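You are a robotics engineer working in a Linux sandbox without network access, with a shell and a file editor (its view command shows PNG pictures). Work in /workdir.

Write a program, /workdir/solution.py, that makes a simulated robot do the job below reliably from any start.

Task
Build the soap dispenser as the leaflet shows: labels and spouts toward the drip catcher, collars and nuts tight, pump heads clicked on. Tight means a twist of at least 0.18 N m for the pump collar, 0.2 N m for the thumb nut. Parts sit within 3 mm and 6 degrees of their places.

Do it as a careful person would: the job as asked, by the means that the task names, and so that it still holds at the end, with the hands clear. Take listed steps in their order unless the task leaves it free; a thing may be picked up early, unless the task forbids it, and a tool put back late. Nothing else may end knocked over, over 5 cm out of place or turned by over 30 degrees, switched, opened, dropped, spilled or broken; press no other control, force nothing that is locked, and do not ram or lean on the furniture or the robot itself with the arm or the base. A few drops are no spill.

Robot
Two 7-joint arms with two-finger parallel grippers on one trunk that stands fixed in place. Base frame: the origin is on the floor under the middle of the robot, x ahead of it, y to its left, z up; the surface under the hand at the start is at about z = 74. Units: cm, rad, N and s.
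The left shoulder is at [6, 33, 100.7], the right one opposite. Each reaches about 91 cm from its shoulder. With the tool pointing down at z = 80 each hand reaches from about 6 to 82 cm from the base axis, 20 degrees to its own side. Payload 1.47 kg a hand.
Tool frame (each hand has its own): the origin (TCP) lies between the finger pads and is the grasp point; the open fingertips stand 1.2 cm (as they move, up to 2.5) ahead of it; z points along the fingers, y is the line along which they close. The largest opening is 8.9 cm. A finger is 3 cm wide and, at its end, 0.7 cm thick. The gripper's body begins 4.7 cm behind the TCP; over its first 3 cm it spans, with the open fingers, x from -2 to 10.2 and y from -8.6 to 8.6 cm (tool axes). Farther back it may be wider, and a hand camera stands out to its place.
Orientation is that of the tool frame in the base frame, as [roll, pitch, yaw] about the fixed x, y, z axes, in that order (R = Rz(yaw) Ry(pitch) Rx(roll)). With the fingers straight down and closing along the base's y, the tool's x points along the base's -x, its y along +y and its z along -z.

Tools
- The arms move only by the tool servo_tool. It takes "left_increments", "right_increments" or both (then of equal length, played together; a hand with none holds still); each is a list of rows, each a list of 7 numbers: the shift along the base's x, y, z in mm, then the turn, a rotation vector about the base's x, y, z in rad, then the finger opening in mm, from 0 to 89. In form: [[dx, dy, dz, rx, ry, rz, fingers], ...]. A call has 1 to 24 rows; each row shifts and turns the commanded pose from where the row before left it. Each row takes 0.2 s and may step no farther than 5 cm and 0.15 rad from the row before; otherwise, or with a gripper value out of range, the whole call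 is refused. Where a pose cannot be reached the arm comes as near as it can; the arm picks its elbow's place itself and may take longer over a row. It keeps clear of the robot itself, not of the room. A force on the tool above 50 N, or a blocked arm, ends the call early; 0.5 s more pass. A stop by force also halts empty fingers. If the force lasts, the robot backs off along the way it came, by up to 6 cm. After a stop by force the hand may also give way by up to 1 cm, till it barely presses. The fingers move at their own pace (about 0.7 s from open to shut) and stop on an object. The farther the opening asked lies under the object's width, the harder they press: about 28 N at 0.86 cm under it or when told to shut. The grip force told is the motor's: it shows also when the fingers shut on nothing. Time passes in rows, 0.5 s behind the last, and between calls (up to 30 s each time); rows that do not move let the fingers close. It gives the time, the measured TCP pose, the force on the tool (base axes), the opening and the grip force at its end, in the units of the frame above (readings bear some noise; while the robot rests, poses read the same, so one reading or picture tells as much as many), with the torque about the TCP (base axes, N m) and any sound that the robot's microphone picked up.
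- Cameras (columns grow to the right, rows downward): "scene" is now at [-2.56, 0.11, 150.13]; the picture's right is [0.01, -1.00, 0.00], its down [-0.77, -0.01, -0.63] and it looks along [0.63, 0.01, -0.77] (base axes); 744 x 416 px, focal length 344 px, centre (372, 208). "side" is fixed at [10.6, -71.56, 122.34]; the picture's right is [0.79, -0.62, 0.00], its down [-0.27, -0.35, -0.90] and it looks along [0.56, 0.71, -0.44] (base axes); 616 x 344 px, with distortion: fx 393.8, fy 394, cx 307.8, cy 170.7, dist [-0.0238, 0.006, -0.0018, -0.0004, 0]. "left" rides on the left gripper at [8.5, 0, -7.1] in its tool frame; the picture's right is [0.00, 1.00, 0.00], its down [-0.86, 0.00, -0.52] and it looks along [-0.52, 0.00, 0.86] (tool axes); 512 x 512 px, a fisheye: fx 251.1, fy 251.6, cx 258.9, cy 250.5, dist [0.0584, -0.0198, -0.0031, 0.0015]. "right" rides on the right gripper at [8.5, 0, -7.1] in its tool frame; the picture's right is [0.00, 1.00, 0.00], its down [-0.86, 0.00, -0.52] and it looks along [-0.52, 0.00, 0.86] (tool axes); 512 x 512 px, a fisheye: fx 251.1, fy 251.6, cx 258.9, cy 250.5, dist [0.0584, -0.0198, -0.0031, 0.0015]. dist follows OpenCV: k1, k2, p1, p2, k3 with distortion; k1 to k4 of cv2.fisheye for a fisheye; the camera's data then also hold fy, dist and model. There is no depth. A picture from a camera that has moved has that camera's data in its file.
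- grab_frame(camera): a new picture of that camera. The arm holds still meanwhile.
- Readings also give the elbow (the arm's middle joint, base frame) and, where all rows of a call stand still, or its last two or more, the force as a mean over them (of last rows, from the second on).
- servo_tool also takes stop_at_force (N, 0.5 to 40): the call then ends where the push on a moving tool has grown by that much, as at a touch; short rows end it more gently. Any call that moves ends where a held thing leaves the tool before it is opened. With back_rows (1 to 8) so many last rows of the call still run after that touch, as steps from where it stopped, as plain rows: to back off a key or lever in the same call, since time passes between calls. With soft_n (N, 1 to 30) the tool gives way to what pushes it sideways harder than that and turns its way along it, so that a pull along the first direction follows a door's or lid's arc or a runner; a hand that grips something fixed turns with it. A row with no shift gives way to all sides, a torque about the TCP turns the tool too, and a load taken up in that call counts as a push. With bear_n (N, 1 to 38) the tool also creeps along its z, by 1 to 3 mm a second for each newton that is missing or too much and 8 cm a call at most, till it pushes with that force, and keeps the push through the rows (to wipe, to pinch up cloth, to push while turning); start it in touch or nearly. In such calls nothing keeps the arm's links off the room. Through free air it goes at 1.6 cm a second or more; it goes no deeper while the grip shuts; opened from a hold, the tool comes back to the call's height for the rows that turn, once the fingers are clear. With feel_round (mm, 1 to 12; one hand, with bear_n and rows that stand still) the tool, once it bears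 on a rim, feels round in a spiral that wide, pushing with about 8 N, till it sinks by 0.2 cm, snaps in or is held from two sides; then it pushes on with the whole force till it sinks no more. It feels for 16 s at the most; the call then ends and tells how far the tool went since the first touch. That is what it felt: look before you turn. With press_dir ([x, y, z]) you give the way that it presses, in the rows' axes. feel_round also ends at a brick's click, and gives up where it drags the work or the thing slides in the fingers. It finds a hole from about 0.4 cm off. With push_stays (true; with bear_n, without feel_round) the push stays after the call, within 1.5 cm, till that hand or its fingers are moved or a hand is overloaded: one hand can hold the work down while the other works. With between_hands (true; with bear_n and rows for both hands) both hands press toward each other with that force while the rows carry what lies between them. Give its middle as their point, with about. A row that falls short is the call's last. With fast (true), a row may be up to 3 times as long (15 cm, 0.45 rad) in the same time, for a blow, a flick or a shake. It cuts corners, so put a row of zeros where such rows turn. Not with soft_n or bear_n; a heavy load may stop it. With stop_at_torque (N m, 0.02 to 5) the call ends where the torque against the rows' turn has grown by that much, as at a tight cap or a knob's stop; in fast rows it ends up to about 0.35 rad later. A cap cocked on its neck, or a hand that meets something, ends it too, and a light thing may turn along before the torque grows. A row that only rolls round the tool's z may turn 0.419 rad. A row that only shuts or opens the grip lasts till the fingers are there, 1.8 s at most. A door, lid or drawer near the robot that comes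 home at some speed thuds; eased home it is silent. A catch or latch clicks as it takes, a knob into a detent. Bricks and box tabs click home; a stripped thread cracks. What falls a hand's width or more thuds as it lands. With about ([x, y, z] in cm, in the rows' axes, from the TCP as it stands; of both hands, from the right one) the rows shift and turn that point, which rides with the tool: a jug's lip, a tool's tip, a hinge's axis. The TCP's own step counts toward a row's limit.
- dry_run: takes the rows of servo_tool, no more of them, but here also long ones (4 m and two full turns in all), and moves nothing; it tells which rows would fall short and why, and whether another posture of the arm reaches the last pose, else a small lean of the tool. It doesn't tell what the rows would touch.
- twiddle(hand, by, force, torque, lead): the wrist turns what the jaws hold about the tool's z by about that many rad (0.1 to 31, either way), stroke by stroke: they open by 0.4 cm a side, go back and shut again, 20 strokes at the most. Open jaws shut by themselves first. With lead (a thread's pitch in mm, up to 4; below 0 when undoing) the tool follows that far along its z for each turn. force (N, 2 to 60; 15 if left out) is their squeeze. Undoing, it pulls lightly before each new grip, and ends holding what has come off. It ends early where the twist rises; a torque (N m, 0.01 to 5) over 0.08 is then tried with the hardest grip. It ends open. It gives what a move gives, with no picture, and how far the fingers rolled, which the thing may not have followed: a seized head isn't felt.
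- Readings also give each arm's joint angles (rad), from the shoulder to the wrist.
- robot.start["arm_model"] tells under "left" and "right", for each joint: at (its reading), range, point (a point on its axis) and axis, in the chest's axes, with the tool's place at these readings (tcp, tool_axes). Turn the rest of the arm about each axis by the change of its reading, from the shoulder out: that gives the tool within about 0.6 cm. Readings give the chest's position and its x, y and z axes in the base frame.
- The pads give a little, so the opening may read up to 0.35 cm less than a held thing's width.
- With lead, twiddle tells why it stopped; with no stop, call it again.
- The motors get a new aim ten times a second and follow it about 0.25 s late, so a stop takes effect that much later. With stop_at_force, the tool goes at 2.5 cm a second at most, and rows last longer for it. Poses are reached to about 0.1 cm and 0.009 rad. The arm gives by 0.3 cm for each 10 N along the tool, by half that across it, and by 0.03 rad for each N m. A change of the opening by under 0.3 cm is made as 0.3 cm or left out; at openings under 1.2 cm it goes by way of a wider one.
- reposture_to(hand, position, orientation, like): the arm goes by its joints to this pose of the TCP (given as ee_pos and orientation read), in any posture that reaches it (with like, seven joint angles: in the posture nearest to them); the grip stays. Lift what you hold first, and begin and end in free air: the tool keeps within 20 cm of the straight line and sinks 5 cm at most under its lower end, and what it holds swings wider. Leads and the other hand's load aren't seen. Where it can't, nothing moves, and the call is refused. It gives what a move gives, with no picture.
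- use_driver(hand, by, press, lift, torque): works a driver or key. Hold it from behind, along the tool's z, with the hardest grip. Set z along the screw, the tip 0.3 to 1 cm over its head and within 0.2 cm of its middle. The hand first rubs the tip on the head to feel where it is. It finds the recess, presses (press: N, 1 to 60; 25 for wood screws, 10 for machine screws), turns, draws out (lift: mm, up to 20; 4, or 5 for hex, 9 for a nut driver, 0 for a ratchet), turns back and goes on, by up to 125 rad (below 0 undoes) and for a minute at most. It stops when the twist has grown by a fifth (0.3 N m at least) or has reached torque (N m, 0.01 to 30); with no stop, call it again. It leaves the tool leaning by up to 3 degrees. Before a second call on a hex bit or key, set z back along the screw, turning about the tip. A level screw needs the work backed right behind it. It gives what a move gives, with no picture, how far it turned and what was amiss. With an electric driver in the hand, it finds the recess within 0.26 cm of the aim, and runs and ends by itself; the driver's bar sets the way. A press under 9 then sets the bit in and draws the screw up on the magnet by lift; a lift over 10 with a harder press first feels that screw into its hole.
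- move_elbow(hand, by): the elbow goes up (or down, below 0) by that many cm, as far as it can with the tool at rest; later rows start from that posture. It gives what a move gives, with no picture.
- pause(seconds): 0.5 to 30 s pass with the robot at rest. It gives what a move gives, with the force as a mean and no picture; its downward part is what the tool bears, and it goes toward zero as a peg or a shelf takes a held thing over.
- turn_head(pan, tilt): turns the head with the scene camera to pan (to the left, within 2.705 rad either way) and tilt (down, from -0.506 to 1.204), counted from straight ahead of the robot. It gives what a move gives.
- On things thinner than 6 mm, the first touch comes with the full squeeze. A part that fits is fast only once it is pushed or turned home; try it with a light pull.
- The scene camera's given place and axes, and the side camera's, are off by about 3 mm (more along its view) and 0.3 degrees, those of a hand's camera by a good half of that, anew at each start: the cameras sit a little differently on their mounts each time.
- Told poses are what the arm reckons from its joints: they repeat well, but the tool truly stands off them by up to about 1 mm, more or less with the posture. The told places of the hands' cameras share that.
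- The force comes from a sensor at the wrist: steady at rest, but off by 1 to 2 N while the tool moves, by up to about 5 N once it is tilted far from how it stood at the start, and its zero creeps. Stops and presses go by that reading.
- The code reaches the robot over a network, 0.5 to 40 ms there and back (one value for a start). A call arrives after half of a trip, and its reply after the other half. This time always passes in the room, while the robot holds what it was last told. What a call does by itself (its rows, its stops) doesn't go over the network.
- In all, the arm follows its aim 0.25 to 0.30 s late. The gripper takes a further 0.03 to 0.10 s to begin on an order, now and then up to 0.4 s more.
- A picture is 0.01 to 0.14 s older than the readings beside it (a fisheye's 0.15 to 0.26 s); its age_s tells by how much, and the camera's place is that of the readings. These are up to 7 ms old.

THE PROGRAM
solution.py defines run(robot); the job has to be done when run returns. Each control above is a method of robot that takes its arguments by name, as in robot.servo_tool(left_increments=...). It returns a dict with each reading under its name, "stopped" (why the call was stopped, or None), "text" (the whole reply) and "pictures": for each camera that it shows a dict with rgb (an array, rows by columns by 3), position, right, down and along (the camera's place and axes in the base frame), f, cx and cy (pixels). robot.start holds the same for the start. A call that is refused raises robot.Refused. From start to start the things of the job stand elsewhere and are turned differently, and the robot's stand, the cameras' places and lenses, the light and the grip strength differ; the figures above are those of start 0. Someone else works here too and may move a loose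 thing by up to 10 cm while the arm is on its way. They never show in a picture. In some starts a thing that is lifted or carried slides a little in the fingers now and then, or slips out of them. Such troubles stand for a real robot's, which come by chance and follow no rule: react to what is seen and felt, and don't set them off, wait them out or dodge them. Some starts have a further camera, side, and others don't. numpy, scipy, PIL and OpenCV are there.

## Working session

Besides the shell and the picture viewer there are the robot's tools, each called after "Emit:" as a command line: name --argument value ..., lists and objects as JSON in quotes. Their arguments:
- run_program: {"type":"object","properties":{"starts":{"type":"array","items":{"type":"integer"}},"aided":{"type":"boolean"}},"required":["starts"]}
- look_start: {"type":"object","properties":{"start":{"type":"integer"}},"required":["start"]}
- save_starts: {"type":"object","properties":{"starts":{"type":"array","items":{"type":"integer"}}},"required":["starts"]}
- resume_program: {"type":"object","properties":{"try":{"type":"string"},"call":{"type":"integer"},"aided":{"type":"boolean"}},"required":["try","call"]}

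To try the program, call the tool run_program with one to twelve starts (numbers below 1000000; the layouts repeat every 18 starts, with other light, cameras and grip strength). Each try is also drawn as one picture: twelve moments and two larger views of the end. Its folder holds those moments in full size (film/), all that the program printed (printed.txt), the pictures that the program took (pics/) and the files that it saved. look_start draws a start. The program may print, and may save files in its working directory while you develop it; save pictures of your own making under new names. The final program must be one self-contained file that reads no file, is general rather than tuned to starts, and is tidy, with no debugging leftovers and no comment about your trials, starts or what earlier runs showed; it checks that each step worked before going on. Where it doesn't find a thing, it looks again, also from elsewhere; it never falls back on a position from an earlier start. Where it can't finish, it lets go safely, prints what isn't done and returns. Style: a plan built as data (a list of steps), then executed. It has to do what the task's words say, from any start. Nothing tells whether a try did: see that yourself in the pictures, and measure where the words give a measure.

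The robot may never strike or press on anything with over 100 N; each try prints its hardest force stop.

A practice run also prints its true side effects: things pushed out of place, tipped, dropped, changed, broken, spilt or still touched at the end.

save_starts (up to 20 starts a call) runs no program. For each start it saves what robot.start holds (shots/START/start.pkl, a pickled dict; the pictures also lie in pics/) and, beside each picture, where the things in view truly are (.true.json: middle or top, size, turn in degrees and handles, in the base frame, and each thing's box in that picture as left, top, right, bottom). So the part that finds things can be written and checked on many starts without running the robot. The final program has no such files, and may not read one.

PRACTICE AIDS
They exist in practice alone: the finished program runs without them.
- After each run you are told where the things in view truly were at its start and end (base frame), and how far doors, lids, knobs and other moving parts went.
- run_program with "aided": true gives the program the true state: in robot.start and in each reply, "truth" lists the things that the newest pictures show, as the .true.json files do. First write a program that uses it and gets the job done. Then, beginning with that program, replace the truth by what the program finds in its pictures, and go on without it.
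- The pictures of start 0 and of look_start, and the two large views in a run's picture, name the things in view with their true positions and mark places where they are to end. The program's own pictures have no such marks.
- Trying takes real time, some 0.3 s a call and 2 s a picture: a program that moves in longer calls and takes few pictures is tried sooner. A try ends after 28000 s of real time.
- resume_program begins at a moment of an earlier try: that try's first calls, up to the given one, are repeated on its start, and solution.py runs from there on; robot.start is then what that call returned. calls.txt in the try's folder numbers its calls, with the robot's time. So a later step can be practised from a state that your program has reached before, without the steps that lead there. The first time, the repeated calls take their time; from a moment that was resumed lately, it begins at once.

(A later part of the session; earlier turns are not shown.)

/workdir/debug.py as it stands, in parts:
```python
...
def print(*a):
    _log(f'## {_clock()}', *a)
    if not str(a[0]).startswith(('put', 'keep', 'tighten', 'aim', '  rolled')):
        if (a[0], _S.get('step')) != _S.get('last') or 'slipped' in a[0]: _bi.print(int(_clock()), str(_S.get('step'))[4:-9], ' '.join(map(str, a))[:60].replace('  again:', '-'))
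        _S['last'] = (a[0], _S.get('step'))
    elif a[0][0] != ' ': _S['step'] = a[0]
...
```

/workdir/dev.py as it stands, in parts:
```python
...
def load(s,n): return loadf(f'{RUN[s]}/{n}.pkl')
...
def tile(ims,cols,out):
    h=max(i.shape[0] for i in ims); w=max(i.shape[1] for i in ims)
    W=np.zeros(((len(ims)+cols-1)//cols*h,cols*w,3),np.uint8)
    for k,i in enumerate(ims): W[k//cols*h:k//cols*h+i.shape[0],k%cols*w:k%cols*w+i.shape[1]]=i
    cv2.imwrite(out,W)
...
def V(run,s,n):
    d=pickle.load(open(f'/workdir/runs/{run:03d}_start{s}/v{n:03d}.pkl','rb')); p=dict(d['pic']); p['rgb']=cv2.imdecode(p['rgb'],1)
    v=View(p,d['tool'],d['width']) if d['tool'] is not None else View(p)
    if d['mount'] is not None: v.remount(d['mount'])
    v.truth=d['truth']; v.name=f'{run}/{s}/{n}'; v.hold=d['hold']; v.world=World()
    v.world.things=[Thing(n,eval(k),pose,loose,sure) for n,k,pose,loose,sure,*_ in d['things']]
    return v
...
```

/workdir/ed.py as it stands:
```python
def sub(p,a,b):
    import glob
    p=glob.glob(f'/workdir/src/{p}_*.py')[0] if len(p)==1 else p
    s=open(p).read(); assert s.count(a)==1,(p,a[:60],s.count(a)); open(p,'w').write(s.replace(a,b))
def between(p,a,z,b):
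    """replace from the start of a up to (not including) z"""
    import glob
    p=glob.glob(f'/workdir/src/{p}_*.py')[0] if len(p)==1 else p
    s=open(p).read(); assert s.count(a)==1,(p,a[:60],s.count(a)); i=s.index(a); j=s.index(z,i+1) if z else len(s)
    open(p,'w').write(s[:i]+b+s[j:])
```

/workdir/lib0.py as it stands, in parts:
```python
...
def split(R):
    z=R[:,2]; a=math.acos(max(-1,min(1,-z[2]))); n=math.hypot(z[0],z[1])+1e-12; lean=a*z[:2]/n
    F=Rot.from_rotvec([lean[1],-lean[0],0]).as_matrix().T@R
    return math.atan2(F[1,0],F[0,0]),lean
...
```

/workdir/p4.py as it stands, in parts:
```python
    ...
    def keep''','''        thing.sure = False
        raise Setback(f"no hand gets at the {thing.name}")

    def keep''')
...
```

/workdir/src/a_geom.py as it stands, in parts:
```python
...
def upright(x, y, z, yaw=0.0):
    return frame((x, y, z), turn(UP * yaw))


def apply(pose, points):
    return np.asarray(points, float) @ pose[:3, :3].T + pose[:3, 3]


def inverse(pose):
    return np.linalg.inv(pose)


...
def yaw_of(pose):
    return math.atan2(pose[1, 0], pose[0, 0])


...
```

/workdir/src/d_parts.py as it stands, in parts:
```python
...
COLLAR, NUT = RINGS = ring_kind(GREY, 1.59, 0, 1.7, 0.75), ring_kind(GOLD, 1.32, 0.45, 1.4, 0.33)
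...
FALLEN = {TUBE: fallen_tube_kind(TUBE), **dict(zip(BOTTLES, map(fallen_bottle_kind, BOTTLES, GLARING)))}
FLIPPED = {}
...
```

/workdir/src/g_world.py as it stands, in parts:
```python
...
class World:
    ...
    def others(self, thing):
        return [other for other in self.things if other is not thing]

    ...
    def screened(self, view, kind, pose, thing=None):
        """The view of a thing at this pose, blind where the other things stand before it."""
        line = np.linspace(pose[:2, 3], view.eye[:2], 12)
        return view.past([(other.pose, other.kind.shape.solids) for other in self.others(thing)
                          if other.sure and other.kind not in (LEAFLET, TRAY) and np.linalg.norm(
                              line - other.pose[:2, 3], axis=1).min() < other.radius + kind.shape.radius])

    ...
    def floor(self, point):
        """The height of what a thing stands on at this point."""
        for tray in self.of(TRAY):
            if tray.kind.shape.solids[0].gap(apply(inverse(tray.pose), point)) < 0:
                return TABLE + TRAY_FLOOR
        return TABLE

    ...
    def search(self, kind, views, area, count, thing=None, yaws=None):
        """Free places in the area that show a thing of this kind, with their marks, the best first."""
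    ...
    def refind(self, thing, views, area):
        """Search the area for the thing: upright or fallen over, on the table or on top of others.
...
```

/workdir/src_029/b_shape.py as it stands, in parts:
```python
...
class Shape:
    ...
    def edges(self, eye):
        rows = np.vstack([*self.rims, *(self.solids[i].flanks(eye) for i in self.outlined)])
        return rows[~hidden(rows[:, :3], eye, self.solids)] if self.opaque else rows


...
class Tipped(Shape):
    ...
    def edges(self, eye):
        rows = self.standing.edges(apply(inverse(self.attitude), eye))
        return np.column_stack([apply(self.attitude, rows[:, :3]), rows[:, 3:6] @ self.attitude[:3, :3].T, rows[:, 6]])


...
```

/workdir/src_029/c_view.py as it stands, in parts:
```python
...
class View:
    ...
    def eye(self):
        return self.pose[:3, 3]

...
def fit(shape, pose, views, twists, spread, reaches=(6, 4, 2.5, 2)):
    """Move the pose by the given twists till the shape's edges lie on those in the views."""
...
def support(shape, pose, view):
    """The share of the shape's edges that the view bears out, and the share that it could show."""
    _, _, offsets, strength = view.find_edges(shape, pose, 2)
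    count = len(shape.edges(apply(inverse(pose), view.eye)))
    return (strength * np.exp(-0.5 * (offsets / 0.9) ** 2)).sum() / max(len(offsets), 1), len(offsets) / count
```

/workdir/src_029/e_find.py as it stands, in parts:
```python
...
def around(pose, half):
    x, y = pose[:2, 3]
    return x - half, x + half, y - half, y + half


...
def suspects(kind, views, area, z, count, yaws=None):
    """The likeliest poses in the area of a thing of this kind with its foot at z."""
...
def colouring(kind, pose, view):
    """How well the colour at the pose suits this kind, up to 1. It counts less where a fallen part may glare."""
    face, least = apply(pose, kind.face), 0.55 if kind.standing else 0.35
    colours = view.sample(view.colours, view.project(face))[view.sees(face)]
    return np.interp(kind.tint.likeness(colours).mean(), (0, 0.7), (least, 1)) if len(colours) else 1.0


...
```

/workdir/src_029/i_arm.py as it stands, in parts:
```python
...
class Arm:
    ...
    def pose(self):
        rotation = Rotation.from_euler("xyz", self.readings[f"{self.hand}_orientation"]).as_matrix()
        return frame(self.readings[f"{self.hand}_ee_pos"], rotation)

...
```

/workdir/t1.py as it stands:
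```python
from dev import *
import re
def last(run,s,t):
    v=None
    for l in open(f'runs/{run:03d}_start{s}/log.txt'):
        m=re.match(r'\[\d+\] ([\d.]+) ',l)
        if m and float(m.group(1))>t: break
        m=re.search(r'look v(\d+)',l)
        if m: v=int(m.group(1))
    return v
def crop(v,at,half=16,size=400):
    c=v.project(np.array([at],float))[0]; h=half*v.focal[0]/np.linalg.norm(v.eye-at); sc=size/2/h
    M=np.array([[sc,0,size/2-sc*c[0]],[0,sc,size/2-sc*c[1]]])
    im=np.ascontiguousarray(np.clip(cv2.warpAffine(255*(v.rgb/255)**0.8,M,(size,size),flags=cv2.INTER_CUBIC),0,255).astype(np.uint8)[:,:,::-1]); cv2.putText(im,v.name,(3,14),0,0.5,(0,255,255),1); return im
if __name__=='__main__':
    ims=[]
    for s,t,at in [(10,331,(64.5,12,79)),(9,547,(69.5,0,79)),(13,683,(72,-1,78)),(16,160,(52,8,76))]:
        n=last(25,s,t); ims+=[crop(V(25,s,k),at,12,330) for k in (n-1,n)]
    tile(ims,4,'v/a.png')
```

Emit:
run_program --starts '[0,4,5,8,11,14]' --aided true

```text
start 0: the program ran to its end; ended at 2769 s after 1056 calls; force stops 0; side effects: none; picture: runs/030_start0/film.png
truly, at the start (base frame, cm): shampoo bottle middle [80.2, 10.4, 79.5], turned 24.0 degrees; pump tube middle [76.1, -29.1, 81.3], turned 56.0 degrees; conditioner bottle middle [71.3, 22.7, 79.5], turned 49.0 degrees; pump tube middle [73.0, -33.7, 81.3], turned 56.0 degrees; body wash bottle middle [47.8, -1.3, 79.5], turned 4.0 degrees; pump tube middle [69.9, -38.2, 81.3], turned 56.0 degrees; lock bar middle [59.1, 32.4, 74.4], turned -90.0 degrees; drip catcher middle [43.5, 22.2, 74.8], turned -63.0 degrees; pump collar middle [58.3, -21.5, 75.2], turned 92.0 degrees; pump head middle [49.3, -21.9, 75.4], turned -88.0 degrees; pump collar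 middle [58.6, -27.9, 75.2], turned 92.0 degrees; pump head middle [49.6, -28.3, 75.4], turned -88.0 degrees; pump collar middle [58.8, -34.3, 75.2], turned 92.0 degrees; pump head middle [49.8, -34.7, 75.4], turned -88.0 degrees; thumb nut middle [58.0, -40.0, 75.1], turned 92.0 degrees; thumb nut middle [50.0, -40.4, 75.1], turned 92.0 degrees
truly, at the end (base frame, cm): shampoo bottle middle [80.2, 10.4, 79.5], turned 24.0 degrees; pump tube middle [76.1, -29.1, 81.3], turned 56.0 degrees; conditioner bottle middle [71.3, 22.7, 79.5], turned 49.0 degrees; pump tube middle [73.0, -33.7, 81.3], turned 56.0 degrees; body wash bottle middle [47.8, -1.3, 79.5], turned 4.0 degrees; pump tube middle [69.9, -38.2, 81.3], turned 56.0 degrees; lock bar middle [59.1, 32.4, 74.4], turned -90.0 degrees; drip catcher middle [43.5, 22.2, 74.8], turned -63.0 degrees; pump collar middle [44.8, -27.7, 76.1], turned 110.0 degrees; pump head middle [49.3, -21.9, 75.4], turned -88.0 degrees; pump collar middle [34.6, 7.9, 74.9], turned -102.0 degrees; pump head middle [49.6, -28.3, 75.4], turned -88.0 degrees; pump collar middle [49.6, -11.8, 74.9], turned 56.0 degrees; pump head middle [49.8, -34.7, 75.4], turned -87.0 degrees; thumb nut middle [34.6, -43.9, 74.7], turned -79.0 degrees; thumb nut middle [49.2, 38.1, 74.7], turned -178.0 degrees
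128 ring 0 - test drop
    FLIP move    FLIP roll359 ring 0 - the thumb nut isn't to be seen
    FALL move    FALL roll  -> up .0 t0
896 COLLAR 0 - test drop
    FLIP roll    FALL move    FALL roll  -> up .0 t0
1215 ring 1 - test drop
  -> up  t180
1308 COLLAR 1 - test drop
  -> up .0 t0
1352 ring 2 - it has been moved
1414 ring 2 - test drop
    FALL roll  -> up .0 t0
1547 COLLAR 2 - test drop
1615 COLLAR 2 - the pump collar isn't to be seen
2755 COLLAR 2 Stopped: the pump collar isn't to be seen
2769 COLLAR 2 Not done: put COLLAR 2 in place
cpu 554

start 4: the program ran to its end; ended at 990 s after 373 calls; force stops 0; side effects: none; picture: runs/030_start4/film.png
truly, at the start (base frame, cm): shampoo bottle middle [89.5, 16.1, 79.5], turned 51.0 degrees; pump tube middle [74.4, -32.5, 81.3], turned 84.0 degrees; conditioner bottle middle [29.8, 17.1, 79.5], turned 78.0 degrees; pump tube middle [73.8, -37.9, 81.3], turned 84.0 degrees; body wash bottle middle [75.1, -15.7, 79.5], turned 21.0 degrees; pump tube middle [73.2, -43.4, 81.3], turned 84.0 degrees; lock bar middle [50.5, 40.8, 74.4], turned 59.0 degrees; drip catcher middle [36.9, 1.9, 74.8], turned 107.0 degrees; pump collar middle [61.0, -33.1, 75.2], turned 74.0 degrees; pump head middle [52.3, -30.7, 75.4], turned -106.0 degrees; pump collar middle [59.3, -39.3, 75.2], turned 74.0 degrees; pump head middle [50.6, -36.9, 75.4], turned -106.0 degrees; pump collar middle [57.5, -45.5, 75.2], turned 74.0 degrees; pump head middle [48.9, -43.1, 75.4], turned -106.0 degrees; thumb nut middle [55.1, -50.7, 75.1], turned 74.0 degrees; thumb nut middle [47.4, -48.5, 75.1], turned 74.0 degrees
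truly, at the end (base frame, cm): shampoo bottle middle [89.5, 16.1, 79.5], turned 51.0 degrees; pump tube middle [74.4, -32.5, 81.3], turned 84.0 degrees; conditioner bottle middle [29.8, 17.1, 79.5], turned 78.0 degrees; pump tube middle [73.8, -37.9, 81.3], turned 84.0 degrees; body wash bottle middle [75.1, -15.7, 79.5], turned 21.0 degrees; pump tube middle [73.2, -43.4, 81.3], turned 84.0 degrees; lock bar middle [50.5, 40.8, 74.4], turned 59.0 degrees; drip catcher middle [36.2, 4.1, 74.8], turned 108.0 degrees; pump collar middle [34.6, -16.8, 74.9], turned 120.0 degrees; pump head middle [52.3, -30.7, 75.4], turned -106.0 degrees; pump collar middle [40.2, -28.2, 74.9], turned -161.0 degrees; pump head middle [50.6, -36.9, 75.4], turned -106.0 degrees; pump collar middle [53.8, -43.5, 75.3], turned 28.0 degrees; pump head middle [48.1, -42.9, 75.4], turned -109.0 degrees; thumb nut middle [30.4, -34.0, 74.7], turned -4.0 degrees; thumb nut middle [39.5, -11.2, 74.7], turned -12.0 degrees
126 ring 0 - test drop
  -> up  t180
180 COLLAR 0 - test drop
  -> up .0 t0
253 ring 1 - test drop
  -> up  t180
364 COLLAR 1 - test drop
  -> up .0 t0
439 ring 2 - test drop
    FALL move    FALL roll  -> up .0 t0
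620 COLLAR 2 - test drop
680 COLLAR 2 - it isn't plain how the pump collar lies
    FLIP roll    FALL roll  -> up .0 t0
990 COLLAR 2 The dispenser is built.
cpu 152

start 5: the program ran to its end; ended at 1821 s after 647 calls; force stops 0; side effects: none; picture: runs/030_start5/film.png
truly, at the start (base frame, cm): shampoo bottle middle [77.0, 22.2, 79.5], turned -131.0 degrees; pump tube middle [76.0, -8.5, 81.3], turned 78.0 degrees; conditioner bottle middle [85.2, 34.7, 79.5], turned 160.0 degrees; pump tube middle [74.8, -13.9, 81.3], turned 78.0 degrees; body wash bottle middle [35.7, 43.8, 79.5], turned -150.0 degrees; pump tube middle [73.7, -19.3, 81.3], turned 78.0 degrees; lock bar middle [62.7, 42.1, 74.4], turned -107.0 degrees; drip catcher middle [47.2, 28.6, 74.8], turned 106.0 degrees; pump collar middle [57.4, -14.1, 75.2], turned 93.0 degrees; pump head middle [48.4, -14.5, 75.4], turned -87.0 degrees; pump collar middle [57.7, -20.4, 75.2], turned 93.0 degrees; pump head middle [48.7, -20.9, 75.4], turned -87.0 degrees; pump collar middle [58.0, -26.8, 75.2], turned 93.0 degrees; pump head middle [49.1, -27.3, 75.4], turned -87.0 degrees; thumb nut middle [57.3, -32.6, 75.1], turned 93.0 degrees; thumb nut middle [49.4, -33.0, 75.1], turned 93.0 degrees
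truly, at the end (base frame, cm): shampoo bottle middle [77.0, 22.2, 79.5], turned -131.0 degrees; pump tube middle [76.0, -8.5, 81.3], turned 78.0 degrees; conditioner bottle middle [85.2, 34.7, 79.5], turned 160.0 degrees; pump tube middle [74.8, -13.9, 81.3], turned 78.0 degrees; body wash bottle middle [35.7, 43.8, 79.5], turned -150.0 degrees; pump tube middle [73.7, -19.3, 81.3], turned 78.0 degrees; lock bar middle [62.7, 42.1, 74.4], turned -107.0 degrees; drip catcher middle [47.2, 28.6, 74.8], turned 106.0 degrees; pump collar middle [57.4, -14.1, 75.2], turned 93.0 degrees; pump head middle [48.4, -14.5, 75.4], turned -87.0 degrees; pump collar middle [57.8, -20.3, 75.2], turned 96.0 degrees; pump head middle [48.7, -20.9, 75.4], turned -87.0 degrees; pump collar middle [59.9, -23.4, 76.0], turned -32.0 degrees; pump head middle [49.1, -27.3, 75.4], turned -87.0 degrees; thumb nut middle [54.2, -42.1, 74.7], turned -90.0 degrees; thumb nut middle [55.3, -30.8, 75.1], turned 90.0 degrees
126 ring 0 - test drop
    FALL move    FALL roll  -> up .0 t0
275 COLLAR 0 - test drop
367 COLLAR 0 - the pump collar isn't to be seen
    FALL move1081 COLLAR 0 - things have moved
1182 COLLAR 0 - the pump collar isn't to be seen
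1568 COLLAR 0 - it isn't plain how the pump collar lies
1669 COLLAR 0 - the pump collar isn't to be seen
1808 COLLAR 0 - it isn't plain how the pump collar lies
1808 COLLAR 0 Stopped: it isn't plain how the pump collar lies
1821 COLLAR 0 Not done: put COLLAR 0 in place; put ring 1 in place; put CO
cpu 527

start 8: the program ran to its end; ended at 1433 s after 548 calls; force stops 0; side effects: none; picture: runs/030_start8/film.png
truly, at the start (base frame, cm): shampoo bottle middle [74.4, 40.3, 79.5], turned 143.0 degrees; pump tube middle [76.7, -12.0, 81.3], turned 78.0 degrees; conditioner bottle middle [75.4, 15.9, 79.5], turned 29.0 degrees; pump tube middle [75.5, -17.4, 81.3], turned 78.0 degrees; body wash bottle middle [76.7, 4.5, 79.5], turned 80.0 degrees; pump tube middle [74.4, -22.8, 81.3], turned 78.0 degrees; lock bar middle [60.0, 50.9, 74.4], turned -103.0 degrees; drip catcher middle [41.1, 9.8, 74.8], turned -97.0 degrees; pump collar middle [62.0, -11.8, 75.2], turned 87.0 degrees; pump head middle [53.0, -11.3, 75.4], turned -93.0 degrees; pump collar middle [61.6, -18.2, 75.2], turned 87.0 degrees; pump head middle [52.6, -17.7, 75.4], turned -93.0 degrees; pump collar middle [61.3, -24.6, 75.2], turned 87.0 degrees; pump head middle [52.3, -24.1, 75.4], turned -93.0 degrees; thumb nut middle [59.9, -30.2, 75.1], turned 87.0 degrees; thumb nut middle [51.9, -29.8, 75.1], turned 87.0 degrees
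truly, at the end (base frame, cm): shampoo bottle middle [74.4, 40.3, 79.5], turned 143.0 degrees; pump tube middle [76.7, -12.0, 81.3], turned 78.0 degrees; conditioner bottle middle [75.4, 15.9, 79.5], turned 29.0 degrees; pump tube middle [75.5, -17.4, 81.3], turned 78.0 degrees; body wash bottle middle [76.7, 4.5, 79.5], turned 80.0 degrees; pump tube middle [74.4, -22.8, 81.3], turned 78.0 degrees; lock bar middle [60.0, 50.9, 74.4], turned -103.0 degrees; drip catcher middle [41.1, 9.8, 74.8], turned -97.0 degrees; pump collar middle [49.7, 32.7, 74.9], turned -147.0 degrees; pump head middle [53.0, -11.3, 75.4], turned -93.0 degrees; pump collar middle [34.9, -22.0, 74.9], turned -67.0 degrees; pump head middle [52.7, -17.7, 75.4], turned -93.0 degrees; pump collar middle [60.7, -16.9, 75.3], turned 62.0 degrees; pump head middle [52.3, -24.1, 75.4], turned -93.0 degrees; thumb nut middle [63.7, -35.9, 74.7], turned -148.0 degrees; thumb nut middle [42.1, -18.9, 74.7], turned 13.0 degrees
127 ring 0 - test drop
  -> up  t180
186 COLLAR 0 - test drop
  -> up .0 t0
247 ring 1 - test drop
  -> up .0 t0
305 COLLAR 1 - test drop
398 COLLAR 1 - the pump collar isn't to be seen
    COLL move  -> up .0 t0
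1061 ring 2 - test drop
  -> up  t180
1129 COLLAR 2 - test drop
    FLIP roll    FALL move    FALL roll  -> up .0 t0
1433 COLLAR 2 The dispenser is built.
cpu 287

start 11: the program ran to its end; ended at 2459 s after 885 calls; force stops 0; side effects: none; picture: runs/030_start11/film.png
truly, at the start (base frame, cm): shampoo bottle middle [76.3, 24.3, 79.5], turned -144.0 degrees; pump tube middle [73.9, -17.2, 81.3], turned 105.0 degrees; conditioner bottle middle [83.8, 37.6, 79.5], turned 60.0 degrees; pump tube middle [75.3, -22.5, 81.3], turned 105.0 degrees; body wash bottle middle [48.4, 8.5, 79.5], turned 154.0 degrees; pump tube middle [76.7, -27.8, 81.3], turned 105.0 degrees; lock bar middle [64.6, 57.5, 74.4], turned 173.0 degrees; drip catcher middle [53.3, 40.6, 74.8], turned 40.0 degrees; pump collar middle [60.6, -16.4, 75.2], turned 99.0 degrees; pump head middle [51.7, -17.8, 75.4], turned -81.0 degrees; pump collar middle [61.6, -22.7, 75.2], turned 99.0 degrees; pump head middle [52.8, -24.1, 75.4], turned -81.0 degrees; pump collar middle [62.7, -29.0, 75.2], turned 99.0 degrees; pump head middle [53.8, -30.5, 75.4], turned -81.0 degrees; thumb nut middle [62.6, -34.8, 75.1], turned 99.0 degrees; thumb nut middle [54.7, -36.1, 75.1], turned 99.0 degrees
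truly, at the end (base frame, cm): shampoo bottle middle [76.3, 24.3, 79.5], turned -144.0 degrees; pump tube middle [73.9, -17.2, 81.3], turned 105.0 degrees; conditioner bottle middle [83.8, 37.6, 79.5], turned 60.0 degrees; pump tube middle [75.3, -22.5, 81.3], turned 105.0 degrees; body wash bottle middle [48.4, 8.5, 79.5], turned 154.0 degrees; pump tube middle [76.7, -27.8, 81.3], turned 105.0 degrees; lock bar middle [64.6, 57.5, 74.4], turned 173.0 degrees; drip catcher middle [53.3, 40.6, 74.8], turned 40.0 degrees; pump collar middle [41.6, -20.4, 74.9], turned -34.0 degrees; pump head middle [57.6, -20.0, 75.4], turned -62.0 degrees; pump collar middle [43.8, -14.9, 75.6], turned 61.0 degrees; pump head middle [52.8, -24.1, 75.4], turned -81.0 degrees; pump collar middle [62.7, -29.0, 75.2], turned 99.0 degrees; pump head middle [53.8, -30.5, 75.4], turned -81.0 degrees; thumb nut middle [62.1, -34.5, 75.1], turned 98.0 degrees; thumb nut middle [39.3, -37.0, 74.7], turned -45.0 degrees
126 ring 0 - test drop
  -> up .0 t0
178 COLLAR 0 - test drop
    FLIP move    FLIP roll    FALL move    FALL roll  -> up .0 t0
581 ring 1 - test drop
  -> up .0 t0
626 COLLAR 1 - the fingers met something on the way down
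693 COLLAR 1 - test drop
730 COLLAR 1 - it isn't plain how the pump collar lies
849 COLLAR 1 - the pump collar isn't to be seen
1294 COLLAR 1 - it isn't plain how the pump collar lies
1354 COLLAR 1   NO PLAN FALLEN[COLLAR]
1396 ring 2 - test drop
1493 ring 2 - the thumb nut isn't to be seen
    FALL roll  -> up .0 t0
1751 COLLAR 2 - test drop
1793 COLLAR 2 - it isn't plain how the pump collar lies
2452 COLLAR 2 Stopped: it isn't plain how the pump collar lies
2459 COLLAR 2 Not done: put COLLAR 2 in place
cpu 584

start 14: the program ran to its end; ended at 1303 s after 480 calls; force stops 0; side effects: none; picture: runs/030_start14/film.png
truly, at the start (base frame, cm): shampoo bottle middle [84.9, 27.6, 79.5], turned 107.0 degrees; pump tube middle [70.9, -28.8, 81.3], turned 73.0 degrees; conditioner bottle middle [82.3, 36.1, 79.5], turned 97.0 degrees; pump tube middle [69.3, -34.1, 81.3], turned 73.0 degrees; body wash bottle middle [47.9, -7.5, 79.5], turned 73.0 degrees; pump tube middle [67.8, -39.3, 81.3], turned 73.0 degrees; lock bar middle [43.8, 37.8, 74.4], turned 18.0 degrees; drip catcher middle [36.0, 21.2, 74.8], turned 179.0 degrees; pump collar middle [52.6, -22.7, 75.2], turned 105.0 degrees; pump head middle [43.9, -25.0, 75.4], turned -75.0 degrees; pump collar middle [54.3, -28.8, 75.2], turned 105.0 degrees; pump head middle [45.6, -31.2, 75.4], turned -75.0 degrees; pump collar middle [55.9, -35.0, 75.2], turned 105.0 degrees; pump head middle [47.2, -37.4, 75.4], turned -75.0 degrees; thumb nut middle [56.4, -40.8, 75.1], turned 105.0 degrees; thumb nut middle [48.7, -42.9, 75.1], turned 105.0 degrees
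truly, at the end (base frame, cm): shampoo bottle middle [84.9, 27.6, 79.5], turned 107.0 degrees; pump tube middle [70.9, -28.8, 81.3], turned 73.0 degrees; conditioner bottle middle [82.3, 36.1, 79.5], turned 97.0 degrees; pump tube middle [69.3, -34.1, 81.3], turned 73.0 degrees; body wash bottle middle [47.9, -7.3, 79.5], turned 76.0 degrees; pump tube middle [67.8, -39.3, 81.3], turned 73.0 degrees; lock bar middle [43.8, 37.8, 74.4], turned 18.0 degrees; drip catcher middle [36.0, 21.2, 74.8], turned 179.0 degrees; pump collar middle [34.9, -17.0, 74.9], turned 118.0 degrees; pump head middle [43.9, -25.0, 75.4], turned -75.0 degrees; pump collar middle [40.8, -1.4, 74.9], turned -179.0 degrees; pump head middle [45.6, -31.2, 75.4], turned -75.0 degrees; pump collar middle [34.7, 3.1, 74.9], turned -28.0 degrees; pump head middle [47.2, -37.4, 75.4], turned -75.0 degrees; thumb nut middle [37.6, -38.3, 74.7], turned 12.0 degrees; thumb nut middle [50.7, -12.5, 74.7], turned -155.0 degrees
135 ring 0 - test drop
  -> up  t180
199 COLLAR 0 - test drop
    COLL move  -> up .0 t0
285 ring 1 - it has been moved
335 ring 1 - test drop
  -> up .0 t0
412 COLLAR 1 - test drop
  -> up .0 t0
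473 ring 2 - things have moved
503 ring 2 - test drop
532 ring 2   NO PLAN ring
561 COLLAR 2 - test drop
597 COLLAR 2 - it isn't plain how the pump collar lies
    FLIP roll    FALL move    FALL roll1058 COLLAR 2 - things have moved
1125 COLLAR 2 - it isn't plain how the pump collar lies
    FALL roll  -> up .0 t0
1302 COLLAR 2 The dispenser is built.
cpu 225
```

```bash
cd /workdir && cat > ringset.py <<'E'
from t1 import *
def cases(run):
    out=[]
    for d in sorted(glob.glob(f'runs/{run:03d}_start*')):
        s=int(d.split('start')[1]); L=open(d+'/log.txt').read().split('\n'); looks=[]; t=0
        for l in L:
            m=re.match(r'\[\d+\] ([\d.]+) ',l)
            if m: t=float(m.group(1))
            m=re.search(r'look v(\d+)',l)
            if m: looks.append(int(m.group(1)))
            if l.startswith(('   pin','   held','   confirm','   calib')): looks=[]
            m=re.match(r'   refind (thumb nut|pump collar) (True|False) (\S*) ',l)
            if m:
                if len(looks)==3: out.append((run,s,tuple(looks),m.group(1),t))
                looks=[]
    return out
def load_case(c):
    run,s,ns,name,t=c; vs=[V(run,s,n) for n in ns]; w=vs[-1].world
    th=[x for x in w.things if x.name==name and x.loose and not x.sure]
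    if not th: return None
    th=th[0]; T={}
    for v in vs:
        for x in v.truth:
            if x['name']==name: T[tuple(np.round(x['centre'][:2],0))]=x
    T=[x for x in T.values() if all(math.dist(x['centre'][:2],o.pose[:2,3])>0.8 for o in w.others(th) if o.name==name)]
    close=np.mean([v.eye[2] for v in vs])<101
    return vs,w,th,(min(T,key=lambda x:math.dist(x['centre'][:2],th.pose[:2,3])) if T else None),close
def tkind(part,t):
    return part if t['tilt']<10 else FLIPPED[part] if t['tilt']>170 else FALLEN[part] if abs(t['tilt']-90)<10 else None
def nm(k): return '?' if k is None else 'up' if not k.standing else 'flip' if k in FLIPPED.values() else 'side'
if __name__=='__main__':
    seen={}; keep=[]
    for c in cases(30):
        r=load_case(c)
        if not r or not r[3]: continue
        vs,w,th,t,close=r; key=(c[1],tuple(np.round(t['centre'][:2],0)),close)
        seen[key]=seen.get(key,0)+1
        if seen[key]>1: continue
        keep.append(c)
    pickle.dump(keep,open('ringcases.pkl','wb')); print(len(keep))
E
python ringset.py 2>&1 | tail -3; cat > ringeval.py <<'E'
from ringset import *
from multiprocessing import Pool
def ev(c):
    vs,w,th,t,close=load_case(c); t0=time.time(); at=np.array(t['centre']); inarea=np.abs(at[:2]-th.pose[:2,3]).max()<(4 if close else 24)
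    ok=w.refind(th,vs,around(th.pose,4 if close else 24)); d=math.dist(at[:2],th.pose[:2,3]); k=tkind(th.part,t)
    good=ok and d<0.8 and (th.kind is k or not close)
    return good,close,f"{c[1]} {c[2][0]} {c[3][-3:]} {'close' if close else 'far'} true {nm(k)} t{t['tilt']} {at.round(1)} got {ok} {nm(th.kind)} d{d:.1f} {'' if inarea else 'OUT'} {time.time()-t0:.0f}s"
if __name__=='__main__':
    R=Pool(2).map(ev,pickle.load(open('ringcases.pkl','rb')))
    for g,c,l in R:
        if not g: print(l)
    for cl in (False,True): print(cl,sum(g for g,c,l in R if c==cl),sum(c==cl for g,c,l in R))
E
OMP_NUM_THREADS=1 OPENBLAS_NUM_THREADS=1 timeout 560 python ringeval.py 2>&1 | tail -50 | cut -c1-150
```

```text
51
0 35 nut far true side t90 [ 33.6 -36.   75.2] got False up d27.9  10s
0 199 lar far true side t90 [ 44.8 -27.7  76.1] got False up d9.0  10s
11 195 nut far true side t90 [ 46.5 -34.4  75.2] got True up d14.9  10s
14 77 lar far true flip t180 [ 41.6 -16.3  74.9] got True side d21.7  11s
4 75 lar far true flip t180 [ 47.4 -16.8  74.9] got True side d14.3  12s
5 39 lar far true side t90 [ 59.9 -23.4  76. ] got False side d30.1  11s
8 44 lar far true ? t42 [ 42.  -19.8  75.7] got False up d20.7  10s
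8 168 lar close true flip t180 [37.8 24.6 74.9] got False up d4.6 OUT 1s
False 43 50
True 0 1
```

```bash
cd /workdir && python - <<'E'
from ed import *
sub('/workdir/ringset.py','''    th=[x for x in w.things if x.name==name and x.loose and not x.sure]
''','''    th=[x for x in w.things if x.name==name and x.loose and not x.sure]
    if np.mean([v.eye[2] for v in vs])<101:
        mid=np.mean([v.eye[:2] for v in vs],0)+(4.7,0); th=[min([x for x in w.things if x.name==name],key=lambda x:math.dist(x.pose[:2,3],mid))]
''')
E
python ringset.py; cat > t5.py <<'E'
from ringset import *
ims=[]; ims2=[]
for c in pickle.load(open('ringcases.pkl','rb')):
    vs,w,th,t,close=load_case(c); k=tkind(th.part,t)
    if close and math.dist(t['centre'][:2],th.pose[:2,3])<4:
        print(c[1],c[2][0],c[3][-3:],nm(k),[int(v.eye[2]) for v in vs],end=' | ')
        if 'collar' in c[3] and k is not COLLAR and len(ims)<18: ims+=[crop(v,np.array(t['centre']),3,220) for v in vs]
    if (c[1],c[2][0]) in ((0,35),(0,199),(11,195),(14,77),(5,39),(8,44)): ims2+=[crop(v,np.array(t['centre']),5,220) for v in vs]
tile(ims+ims2,6,'v/a.png')
E
python t5.py 2>&1 | tail -3
```

```text
99
0 99 nut side [91, 92, 90] | 0 114 nut up [88, 88, 88] | 0 123 lar flip [89, 89, 89] | 0 133 lar side [91, 91, 88] | 0 148 lar up [88, 88, 88] | 0 157 nut flip [91, 91, 88] | 0 166 lar up [88, 89, 88] | 0 174 nut up [88, 88, 88] | 0 183 nut side [88, 88, 88] | 0 193 nut up [88, 88, 88] | 11 20 nut up [89, 89, 89] | 11 29 lar ? [89, 89, 90] | 11 38 lar up [89, 90, 90] | 11 48 lar side [91, 88, 88] | 11 72 nut up [89, 90, 89] | 11 91 lar ? [88, 88, 88] | 11 227 nut side [88, 88, 88] | 11 237 nut up [91, 88, 88] | 11 246 lar flip [88, 88, 88] | 14 20 nut flip [89, 89, 89] | 14 42 nut up [89, 89, 89] | 14 51 nut up [91, 88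, 88] | 14 60 lar up [88, 88, 88] | 14 71 nut flip [88, 94, 88] | 14 126 lar side [88, 89, 88] | 14 140 lar side [88, 88, 88] | 14 156 lar up [88, 88, 88] | 4 20 nut flip [89, 89, 89] | 4 29 lar up [89, 89, 89] | 4 38 nut flip [92, 92, 92] | 4 47 lar up [92, 89, 89] | 4 56 nut side [89, 89, 89] | 4 69 nut up [89, 89, 89] | 4 103 lar side [92, 89, 92] | 4 113 lar up [92, 89, 92] | 5 20 nut side [89, 90, 89] | 5 33 nut up [89, 90, 89] | 5 157 lar side [90, 90, 90] | 8 20 nut flip [89, 90, 89] | 8 29 lar up [89, 90, 89] | 8 38 nut up [89, 89, 89] | 8 147 lar ? [90, 90, 90] | 8 159 nut flip [89, 91, 89] | 8 168 lar up [89, 90, 90] | 8 174 lar flip [92, 89, 89] | 8 184 lar side [92, 89, 89] | 8 199 lar up [89, 89, 89] | 
```

View /workdir/v/a.png

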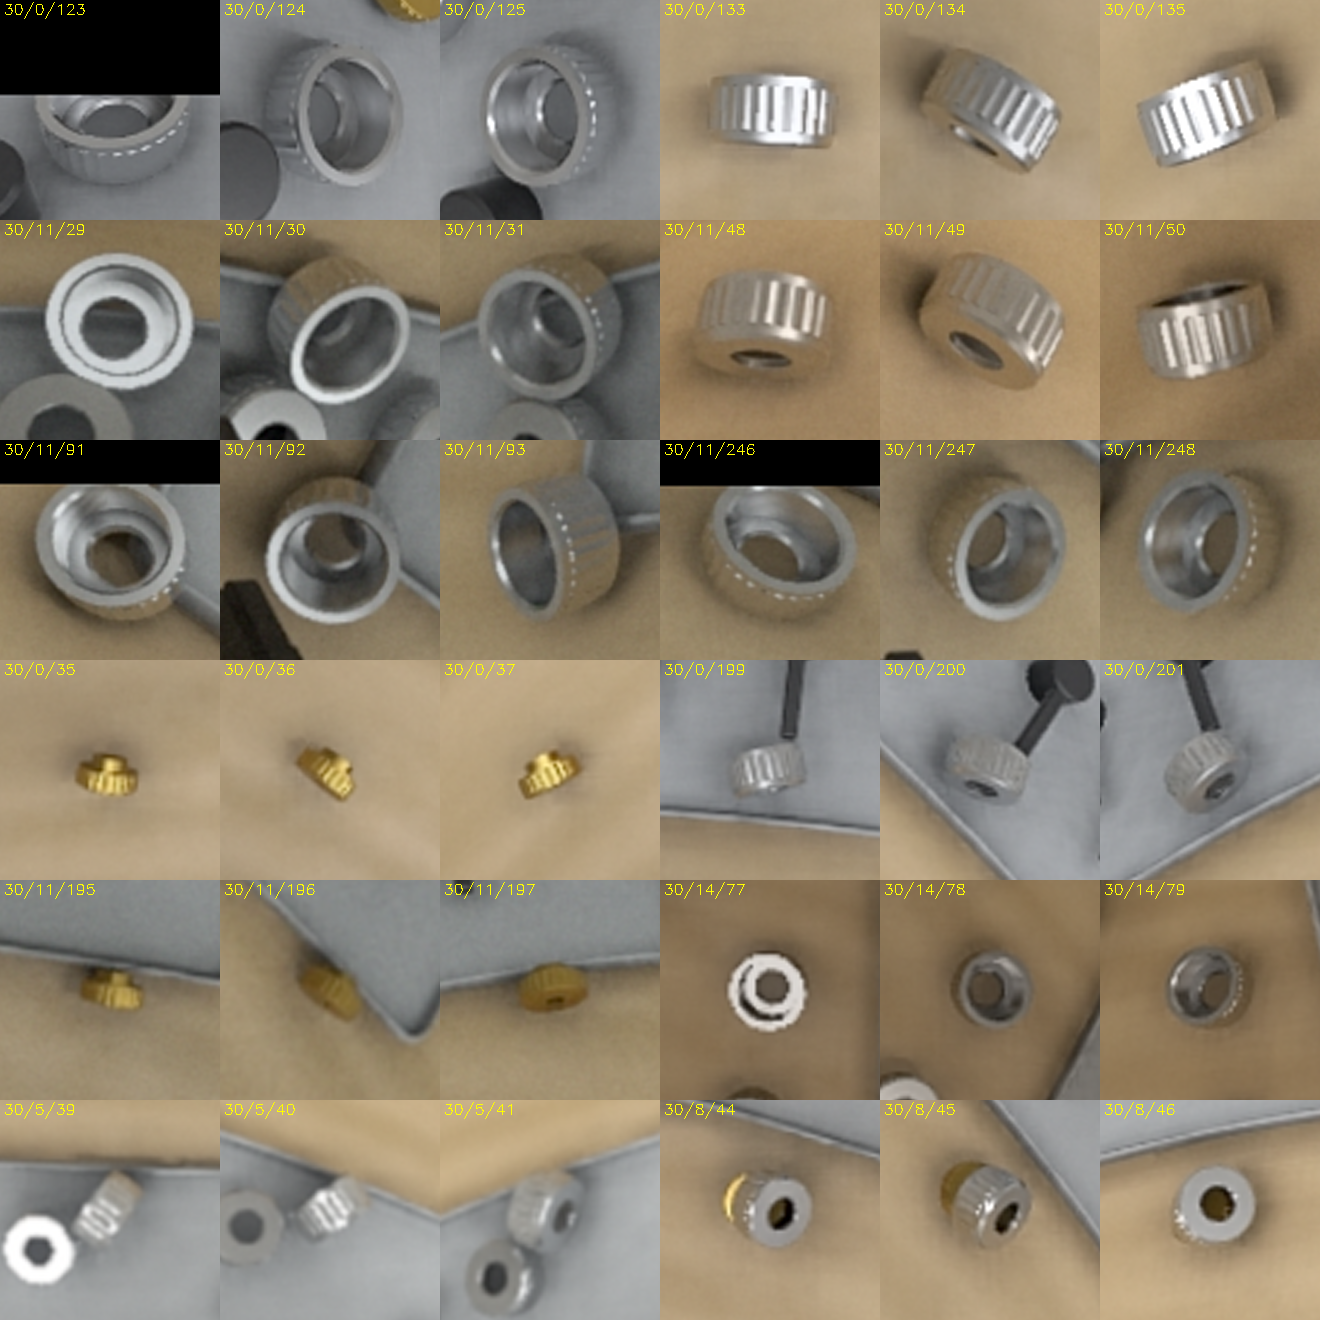

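```bash
cd /workdir && cat > t6.py <<'E'
from ringset import *
from multiprocessing import Pool
def joint(kind,pose,vs,w,th):
    vs=[w.screened(v,kind,pose,th) for v in vs]
    tw=np.vstack([np.eye(6)[2],kind.twists]); p=fit(kind.shape,pose,vs,tw,(0.05,0.7,0.7,0.3)[:len(tw)],(8,6,4,2.5,2))
    e,s=np.transpose([support(kind.shape,p,v) for v in vs]); n=np.array([len(kind.shape.edges(apply(inverse(p),v.eye))) for v in vs])
    return np.average(e,weights=s+1e-6),(e*s*n).sum(),p
def ev(c):
    vs,w,th,t,close=load_case(c); k=tkind(th.part,t); at=np.array(t['centre'])
    if (close and math.dist(at[:2],th.pose[:2,3])>4) or k is None or (not close and (k is not FALLEN[NUT])): return ''
    out=f"{c[1]:2d} {c[2][0]:3d} {c[3][-3:]} {'close' if close else 'far  '} {nm(k):4s} y{t['yaw']:5.0f}"
    z=w.floor(at)
    for kind in (th.part,FLIPPED[th.part],FALLEN[th.part]):
        r=[joint(kind,upright(*at[:2],z,y),vs,w,th) for y in (np.arange(0,6.28,0.52) if kind.period else [0])]
        m,tot,p=max(r,key=lambda x:x[0]); out+=f" | {nm(kind)} {m:.2f} {tot:3.0f} d{math.dist(p[:2,3],at[:2]):.2f}"
    out+=f" y{math.degrees(yaw_of(p)):.0f} col {[round(float(colouring(kind,p,v)),2) for v in vs]}"
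    if not close:
        S=suspects(kind,vs,around(th.pose,24),74.4,6); out+=str([round(math.dist(s[:2,3],at[:2]),1) for s in S[:6]])
    return out
if __name__=='__main__':
    R=[r for r in Pool(2).map(ev,pickle.load(open('ringcases.pkl','rb'))) if r]
    for r in sorted(R,key=lambda r:r[7:22]): print(r)
E
OMP_NUM_THREADS=1 OPENBLAS_NUM_THREADS=1 timeout 560 python t6.py 2>&1 | tail -60 | cut -c1-190
```

```text
 0 123 lar close flip y   86 | up 0.33  59 d0.12 | flip 0.54 110 d0.18 | side 0.28  50 d0.23 y111 col [1.0, 1.0, 1.0]
11 246 lar close flip y  -34 | up 0.34  70 d0.20 | flip 0.54 120 d0.14 | side 0.29  56 d0.66 y-57 col [1.0, 0.97, 0.97]
 8 174 lar close flip y -170 | up 0.38  81 d0.03 | flip 0.52 118 d0.04 | side 0.28  58 d0.21 y-96 col [0.97, 1.0, 1.0]
 0 133 lar close side y -105 | up 0.26  51 d0.23 | flip 0.23  49 d0.30 | side 0.62 122 d0.04 y165 col [1.0, 1.0, 1.0]
11  48 lar close side y   60 | up 0.30  63 d0.35 | flip 0.28  64 d0.45 | side 0.53 117 d0.18 y150 col [1.0, 1.0, 1.0]
14 126 lar close side y  -30 | up 0.24  47 d0.48 | flip 0.22  46 d0.14 | side 0.58 120 d0.15 y-120 col [1.0, 1.0, 1.0]
14 140 lar close side y  -30 | up 0.24  51 d0.34 | flip 0.21  48 d0.17 | side 0.56 122 d0.03 y-122 col [1.0, 1.0, 1.0]
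 4 103 lar close side y  120 | up 0.25  52 d0.36 | flip 0.25  58 d0.13 | side 0.52 115 d0.21 y-150 col [1.0, 1.0, 1.0]
 5 157 lar close side y  -32 | up 0.21  43 d0.21 | flip 0.21  48 d0.34 | side 0.48 107 d0.08 y-121 col [1.0, 1.0, 1.0]
 8 184 lar close side y -104 | up 0.22  46 d0.18 | flip 0.22  50 d0.34 | side 0.60 133 d0.15 y166 col [1.0, 1.0, 1.0]
 0 148 lar close up   y -102 | up 0.61 109 d0.08 | flip 0.38  76 d0.11 | side 0.20  34 d0.35 y-146 col [0.92, 1.0, 0.55]
 0 166 lar close up   y   56 | up 0.70 149 d0.06 | flip 0.44 102 d0.07 | side 0.25  57 d0.26 y74 col [0.92, 0.78, 1.0]
11  38 lar close up   y  104 | up 0.64 136 d0.15 | flip 0.41  94 d0.11 | side 0.25  52 d0.26 y89 col [1.0, 1.0, 1.0]
14  60 lar close up   y -179 | up 0.62 133 d0.03 | flip 0.38  87 d0.03 | side 0.22  45 d0.27 y90 col [0.87, 0.78, 1.0]
14 156 lar close up   y  -28 | up 0.65 139 d0.10 | flip 0.37  87 d0.13 | side 0.23  50 d0.31 y73 col [0.96, 0.78, 1.0]
 4  29 lar close up   y   29 | up 0.62 120 d0.19 | flip 0.35  72 d0.22 | side 0.26  52 d0.17 y79 col [1.0, 0.98, 1.0]
 4  47 lar close up   y -161 | up 0.59 125 d0.10 | flip 0.38  88 d0.11 | side 0.24  54 d0.34 y-88 col [0.83, 1.0, 0.84]
 4 113 lar close up   y  120 | up 0.58 123 d0.14 | flip 0.36  83 d0.16 | side 0.24  51 d0.27 y90 col [0.83, 1.0, 0.96]
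 8  29 lar close up   y   60 | up 0.67 143 d0.02 | flip 0.43  99 d0.01 | side 0.29  65 d0.23 y77 col [1.0, 0.95, 1.0]
 8 168 lar close up   y   62 | up 0.70 149 d0.10 | flip 0.47 109 d0.08 | side 0.25  57 d0.09 y-39 col [1.0, 1.0, 0.99]
 8 199 lar close up   y -147 | up 0.65 124 d0.16 | flip 0.41  84 d0.13 | side 0.25  45 d0.24 y-89 col [0.62, 1.0, 0.78]
 0 157 nut close flip y  -79 | up 0.54  92 d0.20 | flip 0.54 145 d0.12 | side 0.24  56 d0.25 y-93 col [1.0, 1.0, 1.0]
14  20 nut close flip y -126 | up 0.43  71 d0.04 | flip 0.57 152 d0.03 | side 0.29  56 d0.40 y88 col [1.0, 0.82, 1.0]
14  71 nut close flip y -155 | up 0.42  49 d0.06 | flip 0.52  94 d0.06 | side 0.29  38 d0.38 y-118 col [0.88, 0.55, 1.0]
 4  20 nut close flip y -114 | up 0.38  66 d0.07 | flip 0.57 155 d0.07 | side 0.28  65 d0.44 y-78 col [0.96, 0.83, 1.0]
 4  38 nut close flip y   -4 | up 0.58  99 d0.15 | flip 0.63 168 d0.12 | side 0.29  66 d0.06 y94 col [1.0, 1.0, 1.0]
 8  20 nut close flip y   22 | up 0.38  65 d0.13 | flip 0.57 154 d0.08 | side 0.30  69 d0.37 y91 col [0.98, 1.0, 0.78]
 8 159 nut close flip y -148 | up 0.42  73 d0.09 | flip 0.54 145 d0.10 | side 0.33  73 d0.28 y96 col [1.0, 1.0, 0.98]
 0  99 nut close side y   75 | up 0.21  34 d0.51 | flip 0.25  63 d0.09 | side 0.57 138 d0.28 y165 col [1.0, 1.0, 1.0]
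 0 183 nut close side y -129 | up 0.27  36 d0.32 | flip 0.26  52 d0.20 | side 0.59  99 d0.29 y152 col [1.0, 1.0, 1.0]
11 227 nut close side y  -81 | up 0.28  41 d0.22 | flip 0.33  72 d0.22 | side 0.67 118 d0.20 y-171 col [1.0, 1.0, 1.0]
 4  56 nut close side y  -67 | up 0.27  42 d0.20 | flip 0.27  64 d0.12 | side 0.51 118 d0.32 y23 col [0.96, 1.0, 1.0]
 5  20 nut close side y -114 | up 0.23  38 d0.10 | flip 0.25  65 d0.12 | side 0.64 128 d0.21 y157 col [1.0, 1.0, 1.0]
 0 114 nut close up   y -165 | up 0.78 134 d0.04 | flip 0.29  80 d0.04 | side 0.26  70 d0.45 y-3 col [1.0, 1.0, 1.0]
 0 174 nut close up   y -165 | up 0.72 104 d0.05 | flip 0.29  67 d0.05 | side 0.27  50 d0.50 y4 col [1.0, 1.0, 1.0]
 0 193 nut close up   y -178 | up 0.73 103 d0.06 | flip 0.26  58 d0.06 | side 0.25  43 d0.10 y-112 col [1.0, 1.0, 1.0]
11  20 nut close up   y   23 | up 0.75 123 d0.15 | flip 0.30  81 d0.14 | side 0.31  82 d0.38 y-5 col [1.0, 1.0, 1.0]
11  72 nut close up   y   98 | up 0.69 119 d0.20 | flip 0.28  77 d0.19 | side 0.30  78 d0.36 y2 col [1.0, 1.0, 0.98]
11 237 nut close up   y  -45 | up 0.62 106 d0.17 | flip 0.31  84 d0.40 | side 0.27  71 d0.46 y-3 col [1.0, 1.0, 1.0]
14  42 nut close up   y  101 | up 0.78 110 d0.06 | flip 0.26  59 d0.40 | side 0.27  47 d0.26 y110 col [1.0, 1.0, 1.0]
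14  51 nut close up   y   12 | up 0.68 116 d0.05 | flip 0.29  78 d0.26 | side 0.26  67 d0.46 y-2 col [1.0, 1.0, 1.0]
 4  69 nut close up   y  -12 | up 0.73 118 d0.13 | flip 0.26  68 d0.14 | side 0.22  45 d0.29 y139 col [1.0, 1.0, 1.0]
 5  33 nut close up   y  -90 | up 0.71 119 d0.04 | flip 0.27  71 d0.03 | side 0.28  73 d0.46 y-3 col [1.0, 1.0, 1.0]
 8  38 nut close up   y   13 | up 0.76 131 d0.11 | flip 0.29  79 d0.11 | side 0.27  72 d0.38 y-2 col [1.0, 1.0, 1.0]
 0  35 nut far   side y   75 | up 0.29  50 d0.60 | flip 0.31  84 d0.21 | side 0.53 123 d0.28 y165 col [1.0, 1.0, 1.0][0.5, 23.6, 19.7, 16.1, 14.4, 21.3]
 0 180 nut far   side y -129 | up 0.40  69 d0.57 | flip 0.30  82 d0.35 | side 0.53 134 d0.33 y153 col [1.0, 1.0, 1.0][0.4, 30.8, 33.8, 26.8, 19.9, 13.8]
11 195 nut far   side y  -81 | up 0.30  52 d0.25 | flip 0.31  85 d0.25 | side 0.53 119 d0.13 y-169 col [1.0, 1.0, 1.0][0.4, 15.3, 39.3, 37.1, 41.0, 37.8]
 4  53 nut far   side y  -67 | up 0.38  66 d0.43 | flip 0.34  91 d0.36 | side 0.54 144 d0.24 y24 col [1.0, 1.0, 0.98][0.5, 25.9, 22.4, 24.1, 23.2, 21.8]
 5  17 nut far   side y -114 | up 0.35  60 d0.32 | flip 0.31  83 d0.09 | side 0.52 117 d0.23 y158 col [1.0, 1.0, 1.0][0.2, 9.1, 17.8, 18.7, 13.5, 23.0]
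```

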